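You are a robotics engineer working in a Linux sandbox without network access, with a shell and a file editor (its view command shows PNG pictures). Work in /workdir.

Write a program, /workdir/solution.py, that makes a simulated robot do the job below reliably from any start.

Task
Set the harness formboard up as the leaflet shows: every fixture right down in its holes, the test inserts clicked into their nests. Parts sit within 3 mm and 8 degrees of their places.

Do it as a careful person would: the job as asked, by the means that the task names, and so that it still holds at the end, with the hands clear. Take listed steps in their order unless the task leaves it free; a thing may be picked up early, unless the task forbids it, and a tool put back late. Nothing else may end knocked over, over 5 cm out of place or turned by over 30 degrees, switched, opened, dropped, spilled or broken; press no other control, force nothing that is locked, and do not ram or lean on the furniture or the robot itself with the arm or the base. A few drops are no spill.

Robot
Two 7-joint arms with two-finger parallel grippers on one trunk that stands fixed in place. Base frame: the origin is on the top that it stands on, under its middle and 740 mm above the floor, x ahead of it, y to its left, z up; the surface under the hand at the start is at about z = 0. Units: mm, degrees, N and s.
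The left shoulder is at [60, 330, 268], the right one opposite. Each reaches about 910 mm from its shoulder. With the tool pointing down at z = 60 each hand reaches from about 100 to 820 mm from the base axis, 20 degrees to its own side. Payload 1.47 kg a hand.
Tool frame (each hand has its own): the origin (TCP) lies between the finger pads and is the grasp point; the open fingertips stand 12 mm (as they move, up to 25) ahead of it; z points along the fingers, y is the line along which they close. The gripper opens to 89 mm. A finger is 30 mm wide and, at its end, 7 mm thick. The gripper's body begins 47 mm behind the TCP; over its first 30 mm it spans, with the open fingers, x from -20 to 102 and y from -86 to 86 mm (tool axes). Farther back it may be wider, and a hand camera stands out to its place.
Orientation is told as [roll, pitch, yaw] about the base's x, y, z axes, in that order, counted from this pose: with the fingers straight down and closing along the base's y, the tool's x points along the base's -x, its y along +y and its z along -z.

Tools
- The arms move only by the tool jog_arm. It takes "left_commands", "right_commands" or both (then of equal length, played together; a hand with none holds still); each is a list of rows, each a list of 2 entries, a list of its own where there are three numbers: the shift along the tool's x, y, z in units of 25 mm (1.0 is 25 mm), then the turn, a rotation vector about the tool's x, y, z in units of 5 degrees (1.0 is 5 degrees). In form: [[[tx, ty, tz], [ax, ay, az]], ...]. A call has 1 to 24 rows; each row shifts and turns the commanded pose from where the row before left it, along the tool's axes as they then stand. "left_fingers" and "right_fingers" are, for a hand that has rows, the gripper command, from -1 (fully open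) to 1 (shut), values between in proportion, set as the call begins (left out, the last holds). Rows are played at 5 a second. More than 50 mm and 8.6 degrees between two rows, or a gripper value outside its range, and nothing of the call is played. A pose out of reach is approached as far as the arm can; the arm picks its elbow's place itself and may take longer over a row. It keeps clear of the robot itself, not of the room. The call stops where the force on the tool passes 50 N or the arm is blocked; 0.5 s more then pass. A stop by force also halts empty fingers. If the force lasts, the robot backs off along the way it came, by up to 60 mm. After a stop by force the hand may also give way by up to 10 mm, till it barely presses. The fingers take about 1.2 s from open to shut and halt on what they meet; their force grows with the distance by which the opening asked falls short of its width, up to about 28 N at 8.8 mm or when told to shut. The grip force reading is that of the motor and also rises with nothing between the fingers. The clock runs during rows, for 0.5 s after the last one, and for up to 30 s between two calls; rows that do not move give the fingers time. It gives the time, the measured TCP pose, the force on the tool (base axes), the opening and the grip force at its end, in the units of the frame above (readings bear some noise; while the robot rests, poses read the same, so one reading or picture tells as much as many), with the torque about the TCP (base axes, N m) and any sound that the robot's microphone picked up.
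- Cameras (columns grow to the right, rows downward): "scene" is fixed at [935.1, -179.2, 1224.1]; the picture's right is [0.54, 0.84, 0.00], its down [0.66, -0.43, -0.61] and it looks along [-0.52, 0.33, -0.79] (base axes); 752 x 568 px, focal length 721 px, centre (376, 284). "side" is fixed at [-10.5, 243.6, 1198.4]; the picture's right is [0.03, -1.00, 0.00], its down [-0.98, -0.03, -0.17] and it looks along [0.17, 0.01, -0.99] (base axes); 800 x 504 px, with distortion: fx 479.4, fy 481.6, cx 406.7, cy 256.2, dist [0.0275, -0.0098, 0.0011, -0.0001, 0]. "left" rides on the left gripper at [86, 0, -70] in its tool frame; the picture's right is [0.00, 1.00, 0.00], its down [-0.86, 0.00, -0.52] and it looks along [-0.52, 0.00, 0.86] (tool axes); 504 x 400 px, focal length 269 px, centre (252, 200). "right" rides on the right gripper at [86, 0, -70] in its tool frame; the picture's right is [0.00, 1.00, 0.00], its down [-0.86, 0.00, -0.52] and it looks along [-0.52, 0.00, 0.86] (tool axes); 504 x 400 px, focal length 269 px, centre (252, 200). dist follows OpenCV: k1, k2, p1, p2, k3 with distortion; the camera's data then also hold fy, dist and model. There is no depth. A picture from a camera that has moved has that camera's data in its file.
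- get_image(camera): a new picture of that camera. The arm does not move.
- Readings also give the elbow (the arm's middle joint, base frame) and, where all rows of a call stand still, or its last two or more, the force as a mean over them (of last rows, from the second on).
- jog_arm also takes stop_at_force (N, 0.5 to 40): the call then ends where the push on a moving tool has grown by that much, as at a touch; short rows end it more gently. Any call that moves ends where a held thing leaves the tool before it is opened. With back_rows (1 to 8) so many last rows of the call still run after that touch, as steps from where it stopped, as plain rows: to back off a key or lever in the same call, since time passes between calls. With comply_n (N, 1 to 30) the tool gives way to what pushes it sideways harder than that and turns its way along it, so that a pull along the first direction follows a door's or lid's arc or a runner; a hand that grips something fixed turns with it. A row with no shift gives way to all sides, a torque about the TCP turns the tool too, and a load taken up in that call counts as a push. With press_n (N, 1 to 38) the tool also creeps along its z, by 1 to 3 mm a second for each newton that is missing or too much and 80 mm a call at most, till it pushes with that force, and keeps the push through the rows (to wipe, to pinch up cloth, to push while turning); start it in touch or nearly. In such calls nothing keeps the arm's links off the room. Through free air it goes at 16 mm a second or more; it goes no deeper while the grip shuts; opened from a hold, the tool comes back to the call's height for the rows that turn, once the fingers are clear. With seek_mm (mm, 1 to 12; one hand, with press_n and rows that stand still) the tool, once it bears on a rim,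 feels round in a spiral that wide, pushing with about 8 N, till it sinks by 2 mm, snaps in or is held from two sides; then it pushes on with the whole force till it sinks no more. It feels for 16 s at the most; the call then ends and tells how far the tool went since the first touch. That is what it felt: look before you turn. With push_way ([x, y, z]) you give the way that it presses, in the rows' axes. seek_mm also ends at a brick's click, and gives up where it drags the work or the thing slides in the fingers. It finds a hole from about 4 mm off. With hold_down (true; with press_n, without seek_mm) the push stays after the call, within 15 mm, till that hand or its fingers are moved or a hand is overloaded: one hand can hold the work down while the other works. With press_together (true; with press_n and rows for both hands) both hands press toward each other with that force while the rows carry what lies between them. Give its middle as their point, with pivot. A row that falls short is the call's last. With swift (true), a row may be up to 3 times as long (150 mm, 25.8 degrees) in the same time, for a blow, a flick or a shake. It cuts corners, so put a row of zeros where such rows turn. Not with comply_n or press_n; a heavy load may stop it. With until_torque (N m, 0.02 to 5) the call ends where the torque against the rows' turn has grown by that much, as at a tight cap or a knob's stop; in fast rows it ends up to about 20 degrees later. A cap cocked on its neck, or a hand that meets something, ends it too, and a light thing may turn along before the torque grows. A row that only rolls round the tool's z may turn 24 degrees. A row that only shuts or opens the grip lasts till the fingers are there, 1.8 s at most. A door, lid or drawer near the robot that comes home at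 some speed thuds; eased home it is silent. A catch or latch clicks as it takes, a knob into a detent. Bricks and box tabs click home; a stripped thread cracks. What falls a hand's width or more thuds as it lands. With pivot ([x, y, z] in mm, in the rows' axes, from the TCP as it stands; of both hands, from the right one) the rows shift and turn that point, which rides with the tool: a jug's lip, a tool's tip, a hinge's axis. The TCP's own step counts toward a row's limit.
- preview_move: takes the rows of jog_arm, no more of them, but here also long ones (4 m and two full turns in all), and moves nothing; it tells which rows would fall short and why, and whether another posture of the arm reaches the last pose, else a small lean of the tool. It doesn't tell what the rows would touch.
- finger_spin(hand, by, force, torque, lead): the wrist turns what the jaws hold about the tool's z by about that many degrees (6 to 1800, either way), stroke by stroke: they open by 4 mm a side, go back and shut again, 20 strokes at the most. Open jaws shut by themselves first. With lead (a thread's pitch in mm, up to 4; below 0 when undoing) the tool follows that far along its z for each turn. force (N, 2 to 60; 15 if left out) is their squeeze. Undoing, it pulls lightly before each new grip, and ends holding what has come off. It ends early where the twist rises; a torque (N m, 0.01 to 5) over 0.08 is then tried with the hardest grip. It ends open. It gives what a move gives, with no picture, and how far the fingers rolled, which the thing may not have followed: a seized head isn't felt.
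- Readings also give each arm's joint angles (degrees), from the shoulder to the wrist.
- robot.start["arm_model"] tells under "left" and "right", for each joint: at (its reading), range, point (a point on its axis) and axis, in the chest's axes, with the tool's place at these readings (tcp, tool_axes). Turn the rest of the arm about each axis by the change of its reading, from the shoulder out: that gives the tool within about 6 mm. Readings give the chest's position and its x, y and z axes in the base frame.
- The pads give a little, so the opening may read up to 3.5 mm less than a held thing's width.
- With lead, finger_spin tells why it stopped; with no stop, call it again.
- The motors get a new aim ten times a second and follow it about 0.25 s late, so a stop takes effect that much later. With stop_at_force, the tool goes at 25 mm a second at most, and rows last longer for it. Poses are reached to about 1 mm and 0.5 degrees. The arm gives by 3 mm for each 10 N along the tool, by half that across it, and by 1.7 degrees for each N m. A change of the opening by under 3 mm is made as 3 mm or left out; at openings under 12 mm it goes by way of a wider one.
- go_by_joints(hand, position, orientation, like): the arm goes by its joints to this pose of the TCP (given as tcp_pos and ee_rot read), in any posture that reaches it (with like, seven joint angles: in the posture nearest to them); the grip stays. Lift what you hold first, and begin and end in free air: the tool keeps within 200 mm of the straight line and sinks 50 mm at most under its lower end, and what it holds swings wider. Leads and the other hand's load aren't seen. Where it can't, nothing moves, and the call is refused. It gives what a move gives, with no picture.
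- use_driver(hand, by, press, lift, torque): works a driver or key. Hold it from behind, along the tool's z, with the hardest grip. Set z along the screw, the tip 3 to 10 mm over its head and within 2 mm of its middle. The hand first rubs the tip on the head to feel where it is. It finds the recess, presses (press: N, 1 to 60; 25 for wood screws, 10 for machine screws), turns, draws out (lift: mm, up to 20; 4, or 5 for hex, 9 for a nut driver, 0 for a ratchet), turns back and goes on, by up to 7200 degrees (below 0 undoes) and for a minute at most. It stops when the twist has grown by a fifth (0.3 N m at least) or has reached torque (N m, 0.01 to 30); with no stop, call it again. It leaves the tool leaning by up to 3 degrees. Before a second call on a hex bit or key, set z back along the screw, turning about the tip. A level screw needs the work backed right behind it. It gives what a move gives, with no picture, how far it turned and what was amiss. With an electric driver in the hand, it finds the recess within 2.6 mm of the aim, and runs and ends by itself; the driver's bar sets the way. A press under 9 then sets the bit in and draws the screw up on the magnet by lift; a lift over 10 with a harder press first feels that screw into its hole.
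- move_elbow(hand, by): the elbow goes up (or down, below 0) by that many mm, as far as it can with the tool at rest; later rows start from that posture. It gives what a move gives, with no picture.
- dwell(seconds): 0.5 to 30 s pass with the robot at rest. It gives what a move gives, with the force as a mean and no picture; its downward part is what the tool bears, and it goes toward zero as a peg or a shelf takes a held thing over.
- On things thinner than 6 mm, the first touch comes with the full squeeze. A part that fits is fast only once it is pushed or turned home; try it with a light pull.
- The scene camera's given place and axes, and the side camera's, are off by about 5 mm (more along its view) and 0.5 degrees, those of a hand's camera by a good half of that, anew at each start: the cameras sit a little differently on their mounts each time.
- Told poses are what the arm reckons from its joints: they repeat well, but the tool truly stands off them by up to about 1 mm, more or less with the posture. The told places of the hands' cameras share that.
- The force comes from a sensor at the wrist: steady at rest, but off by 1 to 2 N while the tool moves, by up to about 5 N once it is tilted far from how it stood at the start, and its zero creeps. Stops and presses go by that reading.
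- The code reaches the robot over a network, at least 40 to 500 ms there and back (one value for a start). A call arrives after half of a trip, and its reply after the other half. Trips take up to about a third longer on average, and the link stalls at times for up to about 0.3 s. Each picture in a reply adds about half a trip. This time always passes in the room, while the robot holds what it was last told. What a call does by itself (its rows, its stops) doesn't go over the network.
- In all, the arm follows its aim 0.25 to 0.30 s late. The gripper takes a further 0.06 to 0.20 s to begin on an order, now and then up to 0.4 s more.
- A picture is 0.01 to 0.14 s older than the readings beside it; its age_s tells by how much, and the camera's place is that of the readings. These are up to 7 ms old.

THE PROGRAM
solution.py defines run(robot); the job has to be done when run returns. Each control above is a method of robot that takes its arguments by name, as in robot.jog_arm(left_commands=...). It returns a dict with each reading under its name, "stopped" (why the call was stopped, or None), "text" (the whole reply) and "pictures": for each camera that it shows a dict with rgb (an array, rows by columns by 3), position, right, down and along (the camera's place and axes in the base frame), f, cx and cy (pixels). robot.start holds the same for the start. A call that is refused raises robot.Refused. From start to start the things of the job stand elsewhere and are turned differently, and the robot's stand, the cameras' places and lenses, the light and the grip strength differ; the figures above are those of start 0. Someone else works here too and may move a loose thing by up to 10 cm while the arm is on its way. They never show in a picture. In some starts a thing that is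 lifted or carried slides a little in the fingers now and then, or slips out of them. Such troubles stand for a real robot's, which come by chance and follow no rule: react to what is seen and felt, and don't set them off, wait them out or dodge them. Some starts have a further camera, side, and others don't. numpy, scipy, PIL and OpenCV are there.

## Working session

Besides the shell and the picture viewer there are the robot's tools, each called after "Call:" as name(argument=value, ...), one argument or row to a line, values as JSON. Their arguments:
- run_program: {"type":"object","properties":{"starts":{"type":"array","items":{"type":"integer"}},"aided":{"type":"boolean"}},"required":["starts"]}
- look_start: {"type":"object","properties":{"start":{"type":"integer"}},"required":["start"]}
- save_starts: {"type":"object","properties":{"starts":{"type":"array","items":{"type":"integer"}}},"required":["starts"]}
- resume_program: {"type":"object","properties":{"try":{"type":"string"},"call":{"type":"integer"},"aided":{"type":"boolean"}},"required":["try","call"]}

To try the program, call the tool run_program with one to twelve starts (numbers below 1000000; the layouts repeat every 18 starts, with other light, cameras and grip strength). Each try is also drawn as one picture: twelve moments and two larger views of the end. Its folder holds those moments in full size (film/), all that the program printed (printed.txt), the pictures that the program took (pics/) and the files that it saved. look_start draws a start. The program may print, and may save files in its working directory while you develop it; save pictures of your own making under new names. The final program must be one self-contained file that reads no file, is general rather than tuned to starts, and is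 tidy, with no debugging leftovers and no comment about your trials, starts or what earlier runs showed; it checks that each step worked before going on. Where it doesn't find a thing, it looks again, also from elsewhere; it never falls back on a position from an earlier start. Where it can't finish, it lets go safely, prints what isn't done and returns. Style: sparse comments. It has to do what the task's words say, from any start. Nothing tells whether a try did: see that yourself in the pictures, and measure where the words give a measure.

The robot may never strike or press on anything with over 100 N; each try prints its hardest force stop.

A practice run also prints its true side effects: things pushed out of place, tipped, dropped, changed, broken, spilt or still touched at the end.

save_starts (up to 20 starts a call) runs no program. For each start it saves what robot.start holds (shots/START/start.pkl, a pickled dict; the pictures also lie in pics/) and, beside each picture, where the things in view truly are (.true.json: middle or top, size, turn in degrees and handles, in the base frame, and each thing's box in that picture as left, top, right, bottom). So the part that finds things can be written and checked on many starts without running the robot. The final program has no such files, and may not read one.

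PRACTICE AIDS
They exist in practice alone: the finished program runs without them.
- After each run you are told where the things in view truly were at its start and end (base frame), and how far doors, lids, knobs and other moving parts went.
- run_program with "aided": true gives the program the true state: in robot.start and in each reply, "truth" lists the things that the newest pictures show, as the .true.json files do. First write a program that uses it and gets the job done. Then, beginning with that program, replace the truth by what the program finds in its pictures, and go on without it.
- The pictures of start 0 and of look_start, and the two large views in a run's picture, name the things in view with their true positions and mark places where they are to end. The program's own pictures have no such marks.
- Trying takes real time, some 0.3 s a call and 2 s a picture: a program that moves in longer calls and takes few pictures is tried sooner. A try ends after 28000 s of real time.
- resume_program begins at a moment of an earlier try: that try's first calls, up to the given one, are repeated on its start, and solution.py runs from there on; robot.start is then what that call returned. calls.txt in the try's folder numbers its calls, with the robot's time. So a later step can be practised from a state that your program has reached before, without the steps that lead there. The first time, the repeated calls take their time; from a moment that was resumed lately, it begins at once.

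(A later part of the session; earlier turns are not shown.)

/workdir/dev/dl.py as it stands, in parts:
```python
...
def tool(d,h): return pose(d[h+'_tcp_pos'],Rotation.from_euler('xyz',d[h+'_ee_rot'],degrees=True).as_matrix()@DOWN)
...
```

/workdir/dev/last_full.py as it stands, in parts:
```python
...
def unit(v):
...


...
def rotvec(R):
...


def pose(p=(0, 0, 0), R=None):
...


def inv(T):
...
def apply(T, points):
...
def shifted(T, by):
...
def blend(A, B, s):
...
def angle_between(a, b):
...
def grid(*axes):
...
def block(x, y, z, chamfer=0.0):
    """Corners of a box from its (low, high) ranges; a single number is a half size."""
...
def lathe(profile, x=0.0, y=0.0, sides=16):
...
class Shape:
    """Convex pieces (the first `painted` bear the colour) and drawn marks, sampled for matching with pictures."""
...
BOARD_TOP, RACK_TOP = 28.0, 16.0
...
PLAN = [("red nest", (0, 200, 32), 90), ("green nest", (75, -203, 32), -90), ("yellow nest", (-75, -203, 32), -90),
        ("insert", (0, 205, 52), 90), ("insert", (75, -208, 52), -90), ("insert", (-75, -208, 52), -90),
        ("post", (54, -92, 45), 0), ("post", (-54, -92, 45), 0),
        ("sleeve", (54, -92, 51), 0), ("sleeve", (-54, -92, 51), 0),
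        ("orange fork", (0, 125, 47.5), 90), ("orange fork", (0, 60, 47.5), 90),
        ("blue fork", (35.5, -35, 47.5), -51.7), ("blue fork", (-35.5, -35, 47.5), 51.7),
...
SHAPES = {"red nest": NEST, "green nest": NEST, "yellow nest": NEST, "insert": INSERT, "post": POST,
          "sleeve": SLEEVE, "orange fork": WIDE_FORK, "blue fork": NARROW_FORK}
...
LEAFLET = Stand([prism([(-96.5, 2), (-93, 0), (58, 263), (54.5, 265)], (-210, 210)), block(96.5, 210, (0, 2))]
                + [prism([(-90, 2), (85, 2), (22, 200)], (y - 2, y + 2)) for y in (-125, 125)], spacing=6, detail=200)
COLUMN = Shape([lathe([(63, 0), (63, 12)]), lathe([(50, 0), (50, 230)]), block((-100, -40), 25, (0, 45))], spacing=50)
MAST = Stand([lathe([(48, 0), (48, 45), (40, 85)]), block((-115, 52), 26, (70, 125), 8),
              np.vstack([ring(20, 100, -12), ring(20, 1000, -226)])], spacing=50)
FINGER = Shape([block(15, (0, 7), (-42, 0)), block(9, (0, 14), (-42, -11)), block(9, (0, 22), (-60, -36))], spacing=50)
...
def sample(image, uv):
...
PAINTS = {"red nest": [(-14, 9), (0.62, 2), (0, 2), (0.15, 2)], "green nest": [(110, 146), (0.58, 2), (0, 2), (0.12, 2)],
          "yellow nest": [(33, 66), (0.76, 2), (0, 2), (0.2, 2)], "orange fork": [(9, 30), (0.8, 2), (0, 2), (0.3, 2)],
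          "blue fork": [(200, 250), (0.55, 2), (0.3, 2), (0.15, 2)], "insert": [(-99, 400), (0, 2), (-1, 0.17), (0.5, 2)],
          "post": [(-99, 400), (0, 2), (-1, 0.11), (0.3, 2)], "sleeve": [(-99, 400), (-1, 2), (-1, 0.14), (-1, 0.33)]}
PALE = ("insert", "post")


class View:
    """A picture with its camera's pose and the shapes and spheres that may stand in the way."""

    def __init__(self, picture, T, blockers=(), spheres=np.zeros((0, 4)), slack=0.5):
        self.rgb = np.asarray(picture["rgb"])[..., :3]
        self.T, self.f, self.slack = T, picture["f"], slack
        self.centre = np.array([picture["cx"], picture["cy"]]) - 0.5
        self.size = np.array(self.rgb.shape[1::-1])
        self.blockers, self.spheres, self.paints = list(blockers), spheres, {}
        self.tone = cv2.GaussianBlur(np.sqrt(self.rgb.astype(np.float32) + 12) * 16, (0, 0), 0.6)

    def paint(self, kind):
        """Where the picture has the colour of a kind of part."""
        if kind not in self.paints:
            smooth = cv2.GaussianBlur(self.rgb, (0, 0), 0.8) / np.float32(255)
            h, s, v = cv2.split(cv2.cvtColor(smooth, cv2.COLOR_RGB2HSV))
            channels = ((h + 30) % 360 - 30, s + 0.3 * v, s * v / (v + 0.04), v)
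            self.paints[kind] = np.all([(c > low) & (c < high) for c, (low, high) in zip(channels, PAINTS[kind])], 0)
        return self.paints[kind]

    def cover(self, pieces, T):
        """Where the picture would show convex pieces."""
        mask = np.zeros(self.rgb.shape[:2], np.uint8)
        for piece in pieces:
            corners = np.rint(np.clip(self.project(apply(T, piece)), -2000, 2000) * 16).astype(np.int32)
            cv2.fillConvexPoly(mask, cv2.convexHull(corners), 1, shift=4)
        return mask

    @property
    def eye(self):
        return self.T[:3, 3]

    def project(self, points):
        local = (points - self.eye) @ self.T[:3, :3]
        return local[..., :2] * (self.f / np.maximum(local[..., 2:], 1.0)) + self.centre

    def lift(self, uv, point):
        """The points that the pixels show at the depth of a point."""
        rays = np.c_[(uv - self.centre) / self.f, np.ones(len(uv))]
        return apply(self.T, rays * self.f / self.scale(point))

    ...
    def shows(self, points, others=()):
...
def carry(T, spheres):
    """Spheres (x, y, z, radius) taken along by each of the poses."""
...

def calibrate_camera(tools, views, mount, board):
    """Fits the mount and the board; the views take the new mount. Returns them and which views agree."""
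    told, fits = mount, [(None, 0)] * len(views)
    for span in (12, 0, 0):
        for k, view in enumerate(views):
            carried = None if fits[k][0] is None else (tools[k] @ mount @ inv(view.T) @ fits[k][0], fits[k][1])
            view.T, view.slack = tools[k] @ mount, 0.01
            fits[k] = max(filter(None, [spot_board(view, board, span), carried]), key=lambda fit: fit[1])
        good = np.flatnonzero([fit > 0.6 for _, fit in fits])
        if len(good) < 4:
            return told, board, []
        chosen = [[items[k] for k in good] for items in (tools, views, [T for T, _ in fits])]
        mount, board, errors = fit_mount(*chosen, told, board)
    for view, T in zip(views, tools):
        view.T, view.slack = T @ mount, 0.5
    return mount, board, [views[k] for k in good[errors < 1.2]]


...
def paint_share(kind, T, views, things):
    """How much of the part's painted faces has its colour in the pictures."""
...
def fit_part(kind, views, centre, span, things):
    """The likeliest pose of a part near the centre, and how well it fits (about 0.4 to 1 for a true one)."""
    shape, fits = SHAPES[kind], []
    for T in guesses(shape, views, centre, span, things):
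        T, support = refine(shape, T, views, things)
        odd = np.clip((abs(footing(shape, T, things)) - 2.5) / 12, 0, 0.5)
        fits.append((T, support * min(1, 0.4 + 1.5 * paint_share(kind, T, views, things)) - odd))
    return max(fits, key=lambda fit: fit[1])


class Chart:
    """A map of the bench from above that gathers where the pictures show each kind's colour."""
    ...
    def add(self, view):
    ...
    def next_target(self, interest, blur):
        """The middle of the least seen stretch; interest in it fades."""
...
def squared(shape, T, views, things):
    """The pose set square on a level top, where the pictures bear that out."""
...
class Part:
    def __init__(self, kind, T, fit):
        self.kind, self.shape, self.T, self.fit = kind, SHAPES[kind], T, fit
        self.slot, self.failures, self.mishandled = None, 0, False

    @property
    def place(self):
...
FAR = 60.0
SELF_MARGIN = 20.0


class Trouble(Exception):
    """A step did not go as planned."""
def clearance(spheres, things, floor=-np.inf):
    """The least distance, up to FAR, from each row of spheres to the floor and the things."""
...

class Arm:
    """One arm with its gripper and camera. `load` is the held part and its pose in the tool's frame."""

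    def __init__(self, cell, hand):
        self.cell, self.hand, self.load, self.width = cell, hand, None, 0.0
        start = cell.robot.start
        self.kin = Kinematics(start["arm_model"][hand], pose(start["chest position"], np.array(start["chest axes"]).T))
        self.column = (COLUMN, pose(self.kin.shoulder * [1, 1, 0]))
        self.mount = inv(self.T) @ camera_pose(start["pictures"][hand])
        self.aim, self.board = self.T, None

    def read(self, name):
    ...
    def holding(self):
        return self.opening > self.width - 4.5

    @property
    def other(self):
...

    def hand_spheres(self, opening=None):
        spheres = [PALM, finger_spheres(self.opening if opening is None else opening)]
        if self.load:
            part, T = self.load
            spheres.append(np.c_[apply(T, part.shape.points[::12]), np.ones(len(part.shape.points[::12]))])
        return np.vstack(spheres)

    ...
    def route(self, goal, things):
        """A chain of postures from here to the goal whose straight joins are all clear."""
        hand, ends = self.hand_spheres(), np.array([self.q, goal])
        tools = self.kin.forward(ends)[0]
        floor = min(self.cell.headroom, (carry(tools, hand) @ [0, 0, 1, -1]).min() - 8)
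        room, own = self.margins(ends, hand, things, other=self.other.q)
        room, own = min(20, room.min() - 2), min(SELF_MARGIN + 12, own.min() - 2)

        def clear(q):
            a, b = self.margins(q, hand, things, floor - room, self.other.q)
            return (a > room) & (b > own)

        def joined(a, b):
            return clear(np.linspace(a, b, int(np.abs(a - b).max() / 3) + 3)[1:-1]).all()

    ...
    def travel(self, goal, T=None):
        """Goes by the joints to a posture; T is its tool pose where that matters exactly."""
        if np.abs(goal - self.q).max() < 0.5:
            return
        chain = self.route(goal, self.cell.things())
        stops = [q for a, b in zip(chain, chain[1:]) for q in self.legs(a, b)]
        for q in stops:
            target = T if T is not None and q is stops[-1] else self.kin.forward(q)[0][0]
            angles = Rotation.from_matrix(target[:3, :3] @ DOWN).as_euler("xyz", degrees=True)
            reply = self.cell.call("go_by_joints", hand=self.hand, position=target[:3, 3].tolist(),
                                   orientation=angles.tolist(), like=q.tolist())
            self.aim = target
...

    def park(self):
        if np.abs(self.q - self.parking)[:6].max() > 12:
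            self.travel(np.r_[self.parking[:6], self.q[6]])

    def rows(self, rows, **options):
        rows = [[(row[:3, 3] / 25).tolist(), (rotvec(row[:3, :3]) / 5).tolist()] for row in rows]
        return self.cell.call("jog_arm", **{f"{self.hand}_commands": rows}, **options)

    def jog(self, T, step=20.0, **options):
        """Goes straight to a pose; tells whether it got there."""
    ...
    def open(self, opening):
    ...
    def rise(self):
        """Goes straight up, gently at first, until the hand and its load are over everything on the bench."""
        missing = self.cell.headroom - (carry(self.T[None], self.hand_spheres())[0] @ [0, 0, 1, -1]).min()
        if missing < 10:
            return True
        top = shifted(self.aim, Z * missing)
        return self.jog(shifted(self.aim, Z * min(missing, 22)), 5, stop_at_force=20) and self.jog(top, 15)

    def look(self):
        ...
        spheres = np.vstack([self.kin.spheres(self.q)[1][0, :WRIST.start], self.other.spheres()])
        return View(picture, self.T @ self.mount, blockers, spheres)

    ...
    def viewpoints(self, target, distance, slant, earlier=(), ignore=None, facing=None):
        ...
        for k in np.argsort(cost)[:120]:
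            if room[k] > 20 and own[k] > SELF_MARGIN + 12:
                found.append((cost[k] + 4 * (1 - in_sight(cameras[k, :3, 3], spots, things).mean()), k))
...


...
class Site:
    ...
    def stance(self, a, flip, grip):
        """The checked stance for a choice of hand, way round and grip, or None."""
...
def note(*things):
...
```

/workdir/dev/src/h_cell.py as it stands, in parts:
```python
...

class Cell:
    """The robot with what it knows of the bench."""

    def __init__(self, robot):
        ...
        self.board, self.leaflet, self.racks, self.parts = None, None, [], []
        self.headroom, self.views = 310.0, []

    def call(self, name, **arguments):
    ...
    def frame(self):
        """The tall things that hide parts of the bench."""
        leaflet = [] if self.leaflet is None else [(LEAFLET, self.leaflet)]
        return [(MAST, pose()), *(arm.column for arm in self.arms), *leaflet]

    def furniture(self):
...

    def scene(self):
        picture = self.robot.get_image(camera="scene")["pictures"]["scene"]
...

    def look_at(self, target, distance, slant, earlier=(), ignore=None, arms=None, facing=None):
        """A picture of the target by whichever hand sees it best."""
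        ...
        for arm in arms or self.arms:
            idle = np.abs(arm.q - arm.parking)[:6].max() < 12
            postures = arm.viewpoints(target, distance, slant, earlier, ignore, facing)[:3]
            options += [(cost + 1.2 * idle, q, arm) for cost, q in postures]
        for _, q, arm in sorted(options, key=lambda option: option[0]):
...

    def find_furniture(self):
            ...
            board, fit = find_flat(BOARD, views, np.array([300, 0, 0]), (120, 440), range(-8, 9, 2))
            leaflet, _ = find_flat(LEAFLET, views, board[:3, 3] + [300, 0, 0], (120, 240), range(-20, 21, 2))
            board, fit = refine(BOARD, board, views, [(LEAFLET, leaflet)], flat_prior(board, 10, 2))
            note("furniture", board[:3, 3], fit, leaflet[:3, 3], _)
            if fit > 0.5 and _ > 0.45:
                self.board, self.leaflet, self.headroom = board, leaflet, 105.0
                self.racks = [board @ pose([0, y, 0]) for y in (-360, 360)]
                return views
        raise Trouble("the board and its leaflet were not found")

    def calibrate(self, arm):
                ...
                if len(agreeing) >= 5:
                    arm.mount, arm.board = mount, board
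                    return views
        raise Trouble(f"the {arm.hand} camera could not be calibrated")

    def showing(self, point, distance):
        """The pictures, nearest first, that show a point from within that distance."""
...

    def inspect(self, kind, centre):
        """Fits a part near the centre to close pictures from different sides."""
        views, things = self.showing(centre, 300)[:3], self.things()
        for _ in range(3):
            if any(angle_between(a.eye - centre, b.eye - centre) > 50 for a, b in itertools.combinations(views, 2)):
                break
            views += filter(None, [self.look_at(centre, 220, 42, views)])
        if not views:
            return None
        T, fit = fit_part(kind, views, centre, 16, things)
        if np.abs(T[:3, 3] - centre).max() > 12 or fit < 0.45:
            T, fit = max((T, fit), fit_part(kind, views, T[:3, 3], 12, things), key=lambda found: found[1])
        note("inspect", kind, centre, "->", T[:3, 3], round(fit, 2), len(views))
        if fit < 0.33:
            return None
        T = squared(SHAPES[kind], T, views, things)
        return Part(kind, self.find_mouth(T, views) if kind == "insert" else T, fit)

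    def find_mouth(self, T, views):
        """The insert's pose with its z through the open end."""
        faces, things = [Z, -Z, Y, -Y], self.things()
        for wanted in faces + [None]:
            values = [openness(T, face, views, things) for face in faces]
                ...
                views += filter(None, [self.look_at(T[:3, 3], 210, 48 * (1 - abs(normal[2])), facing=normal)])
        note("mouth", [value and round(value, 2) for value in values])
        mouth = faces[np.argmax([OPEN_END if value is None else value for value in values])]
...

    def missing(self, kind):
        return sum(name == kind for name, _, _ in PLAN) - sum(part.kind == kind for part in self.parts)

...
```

```bash
cd /workdir && python - <<'E'
def edit(f,*pairs):
    s=open(f'dev/src/{f}.py').read()
    for a,b in pairs:
        assert s.count(a)==1,(f,a,s.count(a))
        s=s.replace(a,b)
    open(f'dev/src/{f}.py','w').write(s)

edit('b_models',
("""COLUMN = Shape([lathe([(63, 0), (63, 12)]), lathe([(50, 0), (50, 230)]), block((-100, -40), 25, (0, 45))], spacing=50)
""","""COLUMN = Shape([lathe([(63, 0), (63, 12)]), lathe([(50, 0), (50, 230)]), block((-100, -40), 25, (0, 45))], spacing=50)
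GUARDED_COLUMN = Shape([*COLUMN.pieces, lathe([(56, 0), (56, 60)], 12)], spacing=50)
"""))

edit('c_vision',
("""PALE = ("insert", "post")
""","""PALE = ("insert", "post")
PAPER = np.array([221, 214, 198])
"""),
("spheres=np.zeros((0, 4)), slack=0.5):\n        self.rgb","spheres=np.zeros((0, 4)), slack=0.5, gain=1.0):\n        self.rgb"),
('self.T, self.f, self.slack = T, picture["f"], slack','self.T, self.f, self.slack, self.gain = T, picture["f"], slack, gain'),
("smooth = cv2.GaussianBlur(self.rgb, (0, 0), 0.8) / np.float32(255)\n",
 "smooth = cv2.GaussianBlur(self.rgb, (0, 0), 0.8).astype(np.float32)\n            smooth *= np.float32(1 + (self.gain - 1) * np.clip((255 - smooth) / 25, 0, 1)) / 255\n"))

edit('e_find',
("""def calibrate_camera(""",'''def white_balance(views, board):
    """The gains that give the board's paper its usual colour."""
    spots = apply(board, grid(np.arange(-105, 106, 7), np.arange(-230, 231, 7), [BOARD_TOP]))
    colours = [sample(view.rgb, view.project(spots[view.shows(spots)])[None])[0] for view in views]
    return PAPER / np.median(np.vstack(colours), 0)


def calibrate_camera('''))

edit('f_parts',
("""        fits.append((T, support * min(1, 0.4 + 1.5 * paint_share(kind, T, views, things)) - odd))
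""","""        seen = np.mean([view.shows(apply(T, shape.points), things).mean() for view in views])
        fits.append((T, support * min(1, 0.4 + 1.5 * paint_share(kind, T, views, things), 3 * seen) - odd))
"""),
("""        self.slot, self.failures, self.mishandled = None, 0, False
""","""        self.slot, self.clicked = None, False
"""))

edit('g_arm',
("SELF_MARGIN = 20.0\n","SELF_MARGIN, ROOMY = 9.0, 30.0\n"),
("""        self.column = (COLUMN, pose(self.kin.shoulder * [1, 1, 0]))
""","""        self.column = (GUARDED_COLUMN, pose(self.kin.shoulder * [1, 1, 0]))
"""),
("        self.aim, self.board = self.T, None\n","        self.aim, self.top, self.board, self.gain, self.setbacks = self.T, None, None, 1.0, []\n"),
("        return self.opening > self.width - 4.5\n","        return self.load is not None and -4.5 < self.opening - self.width < 3\n"),
("""    def hand_spheres(self""","""    @property
    def parked(self):
        return np.abs(self.q - self.parking)[:6].max() < 12

    def hand_spheres(self"""),
("min(SELF_MARGIN + 12, own.min() - 2)","min(ROOMY, own.min() - 2)"),
("own[k] > SELF_MARGIN + 12","own[k] > ROOMY"),
("""        chain = self.route(goal, self.cell.things())
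""","""        chain, self.top = self.route(goal, self.cell.things()), None
"""),
("""        if np.abs(self.q - self.parking)[:6].max() > 12:
""","""        if not self.parked:
"""),
("""    def rows(self, rows, **options):
        rows = [[(row[:3, 3] / 25).tolist(), (rotvec(row[:3, :3]) / 5).tolist()] for row in rows]
        return self.cell.call("jog_arm", **{f"{self.hand}_commands": rows}, **options)
""",'''    def approach(self, stance):
        """Goes to the top of a stance and makes sure that the robot can come down from there."""
        try:
            self.other.park()
            self.travel(stance.posture, stance.top)
            way = [blend(self.aim, stance.tool, s) for s in np.linspace(0, 1, 13)]
            if "short" in self.rows([inv(a) @ b for a, b in zip(way, way[1:])], "preview_move")["text"]:
                raise Trouble(f"the {self.hand} arm can't come down there")
        except Trouble:
            self.setbacks.append((stance.tool, 1 if self.load else 6))
            raise
        self.top = stance.top

    def rows(self, rows, call="jog_arm", **options):
        rows = [[(row[:3, 3] / 25).tolist(), (rotvec(row[:3, :3]) / 5).tolist()] for row in rows]
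        return self.cell.call(call, **{f"{self.hand}_commands": rows}, **options)
'''),
("""        \"\"\"Goes straight up, gently at first, until the hand and its load are over everything on the bench.\"\"\"
        missing = self.cell.headroom - (carry(self.T[None], self.hand_spheres())[0] @ [0, 0, 1, -1]).min()
        if missing < 10:
            return True
        top = shifted(self.aim, Z * missing)
        return self.jog(shifted(self.aim, Z * min(missing, 22)), 5, stop_at_force=20) and self.jog(top, 15)
""","""        \"\"\"Goes up, gently at first, until the hand and its load are over everything on the bench.\"\"\"
        missing = self.cell.headroom - (carry(self.T[None], self.hand_spheres())[0] @ [0, 0, 1, -1]).min()
        if missing > 10:
            top = pose((self.aim if self.top is None else self.top)[:3, 3], self.aim[:3, :3])
            top[2, 3] = self.aim[2, 3] + missing
            if self.jog(shifted(self.aim, (Z if self.load else upward(top)) * min(missing, 25)), 5, stop_at_force=20):
                self.jog(top, 15)
"""),
("return View(picture, self.T @ self.mount, blockers, spheres)","return View(picture, self.T @ self.mount, blockers, spheres, gain=self.gain)"),
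("""class Arm:
""",'''def upward(tool):
    """Up, in the plane of the fingers."""
    return unit(Z - tool[2, 1] * tool[:3, 1])


class Arm:
'''))

edit('h_cell',
("""class Cell:
""","""SURE, DOUBTFUL = 0.5, 0.28


class Cell:
"""),
("        self.headroom, self.views = 310.0, []\n","        self.headroom, self.views, self.doubts = 310.0, [], []\n"),
("[(MAST, pose()), *(arm.column for arm in self.arms), *leaflet]","[(MAST, pose()), *((COLUMN, arm.column[1]) for arm in self.arms), *leaflet]"),
("""            idle = np.abs(arm.q - arm.parking)[:6].max() < 12
""",""),
("cost + 1.2 * idle","cost + 1.2 * arm.parked"),
("""    def scene(self):""",'''    def vacant(self, points):
        """Where a loose part can be at all."""
        under = (np.abs(apply(inv(self.leaflet), points))[:, :2] < LEAFLET.high[:2]).all(1)
        return ~under & (clearance(np.c_[points, np.zeros(len(points))][:, None], self.frame()) > 7)

    def scene(self):'''),
("arm.mount, arm.board = mount, board\n                    return views","arm.mount, arm.board, arm.gain = mount, board, white_balance(agreeing, board)\n                    return"),
)
s=open('dev/src/h_cell.py').read()
i=s.index('    def inspect('); j=s.index('    def find_mouth(')
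s=s[:i]+'''    def inspect(self, kind, centre):
        """Fits a part near the centre to close pictures from different sides."""
        views, things = self.showing(centre, 300)[:3], self.things()
        for _ in range(3):
            if any(angle_between(a.eye - centre, b.eye - centre) > 50 for a, b in itertools.combinations(views, 2)):
                break
            views += filter(None, [self.look_at(centre, 220, 42, views)])
        if not views:
            return None
        T, fit = fit_part(kind, views, centre, 16, things)
        if DOUBTFUL - 0.1 < fit < SURE:
            views += filter(None, [self.look_at(T[:3, 3], 190, 40, views)])
        if np.abs(T[:3, 3] - centre).max() > 12 or fit < SURE:
            T, fit = max((T, fit), fit_part(kind, views, T[:3, 3], 12, things), key=lambda found: found[1])
        note("inspect", kind, centre, "->", T[:3, 3], round(fit, 2), len(views))
        if fit < DOUBTFUL or not self.vacant(T[None, :3, 3])[0]:
            return None
        T = squared(SHAPES[kind], T, views, things)
        fit *= 0.7 ** sum(name == kind and np.linalg.norm(place - T[:3, 3]) < 8 for name, place in self.doubts)
        return Part(kind, self.find_mouth(T, views) if kind == "insert" else T, fit)

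'''+s[j:]
i=s.index('    def missing(')
s=s[:i]+'''    def loose(self, kind):
        return [part for part in self.parts if part.kind == kind and part.slot is None]

    def missing(self, kind, least=0.0):
        """How many parts of a kind are neither seated nor found with at least that fit."""
        known = [part for part in self.parts if part.kind == kind and (part.slot is not None or part.fit > least)]
        return sum(name == kind for name, _, _ in PLAN) - len(known)

    def gather(self, kind, chart, tried, least):
        """Takes a closer look at the likeliest places of a kind's missing parts, and keeps the best fits."""
        def fresh(point):
            return all(np.linalg.norm((point - p)[:2]) > 14 for p in tried + [part.place for part in self.parts])

        rough, peaks = [], chart.peaks(kind)
        for point in [point for point in peaks[self.vacant(peaks)] if fresh(point)][:8 + 2 * self.missing(kind)]:
            views = self.showing(point, 600)[:3]
            if views:
                rough.append(Part(kind, *fit_part(kind, views, point + 5 * Z, 16, self.things())))
        for guess in sorted(rough, key=lambda part: -part.fit):
            if guess.fit < least or self.missing(kind, SURE) <= 0:
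                break
            if fresh(guess.place) and self.vacant(guess.place[None])[0] and not any(map(guess.overlaps, self.parts)):
                tried.append(guess.place)
                part = self.inspect(kind, guess.place)
                if part and not any(map(part.overlaps, self.parts)):
                    self.parts.append(part)
        while self.missing(kind) < 0:
            self.parts.remove(min(self.loose(kind), key=lambda part: part.fit))

    def survey(self, kinds, near=None):
        """Looks over the bench, beginning near a place if one is given, until all parts of those kinds are found."""
        self.views, tried = [], {kind: [] for kind in kinds}
        chart = Chart([335, self.board[1, 3]], (375, 655), self.furniture())
        interest = self.vacant(chart.points) * np.where(np.abs(chart.points[:, 2] - BOARD_TOP - 15) < 1, 0.4, 1)
        interest *= np.exp(-(((chart.points - self.board[:3, 3]) / [330, 640, 999]) ** 4).sum(1))
        if near is not None:
            interest = (interest > 0) * (0.03 * interest + np.exp(-np.sum((chart.points - near) ** 2, 1) / 130 ** 2))
        for attempt, shots in enumerate((9, 4, 5, 5, 5) if near is None else (2, 3, 7, 5, 5)):
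            for _ in range(shots):
                target = chart.next_target(interest, 90 if shots > 6 else 40)
                view = self.look_at(target, 340, 12 + 6 * attempt, self.showing(target, 450)[:3])
                if view:
                    chart.add(view)
            for kind in sorted(kinds, key=lambda kind: PAINTS[kind][1][0], reverse=True):
                if self.missing(kind, SURE):
                    self.gather(kind, chart, tried[kind], 0.3 - 0.05 * attempt)
            if not any(self.missing(kind, SURE - 0.04 * attempt) for kind in kinds):
                return
'''
s=s.replace('''            leaflet, _ = find_flat''','''            leaflet, shown = find_flat''').replace("leaflet[:3, 3], _)","leaflet[:3, 3], shown)").replace("fit > 0.5 and _ > 0.45","fit > 0.5 and shown > 0.45")
s=s.replace('''for y in (-360, 360)]
                return views''','''for y in (-360, 360)]
                return''').replace('note("mouth", [value and round(value, 2) for value in values])','note("mouth", [value and round(float(value), 2) for value in values])')
open('dev/src/h_cell.py','w').write(s)
E
grep -n "SURE, DOUBT" -B4 -A4 dev/src/h_cell.py
```

```text
1-
2-
3-# ---------------------------------------------------------------- the work cell
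4-
5:SURE, DOUBTFUL = 0.5, 0.28
6-
7-
8-class Cell:
9-    """The robot with what it knows of the bench."""
```

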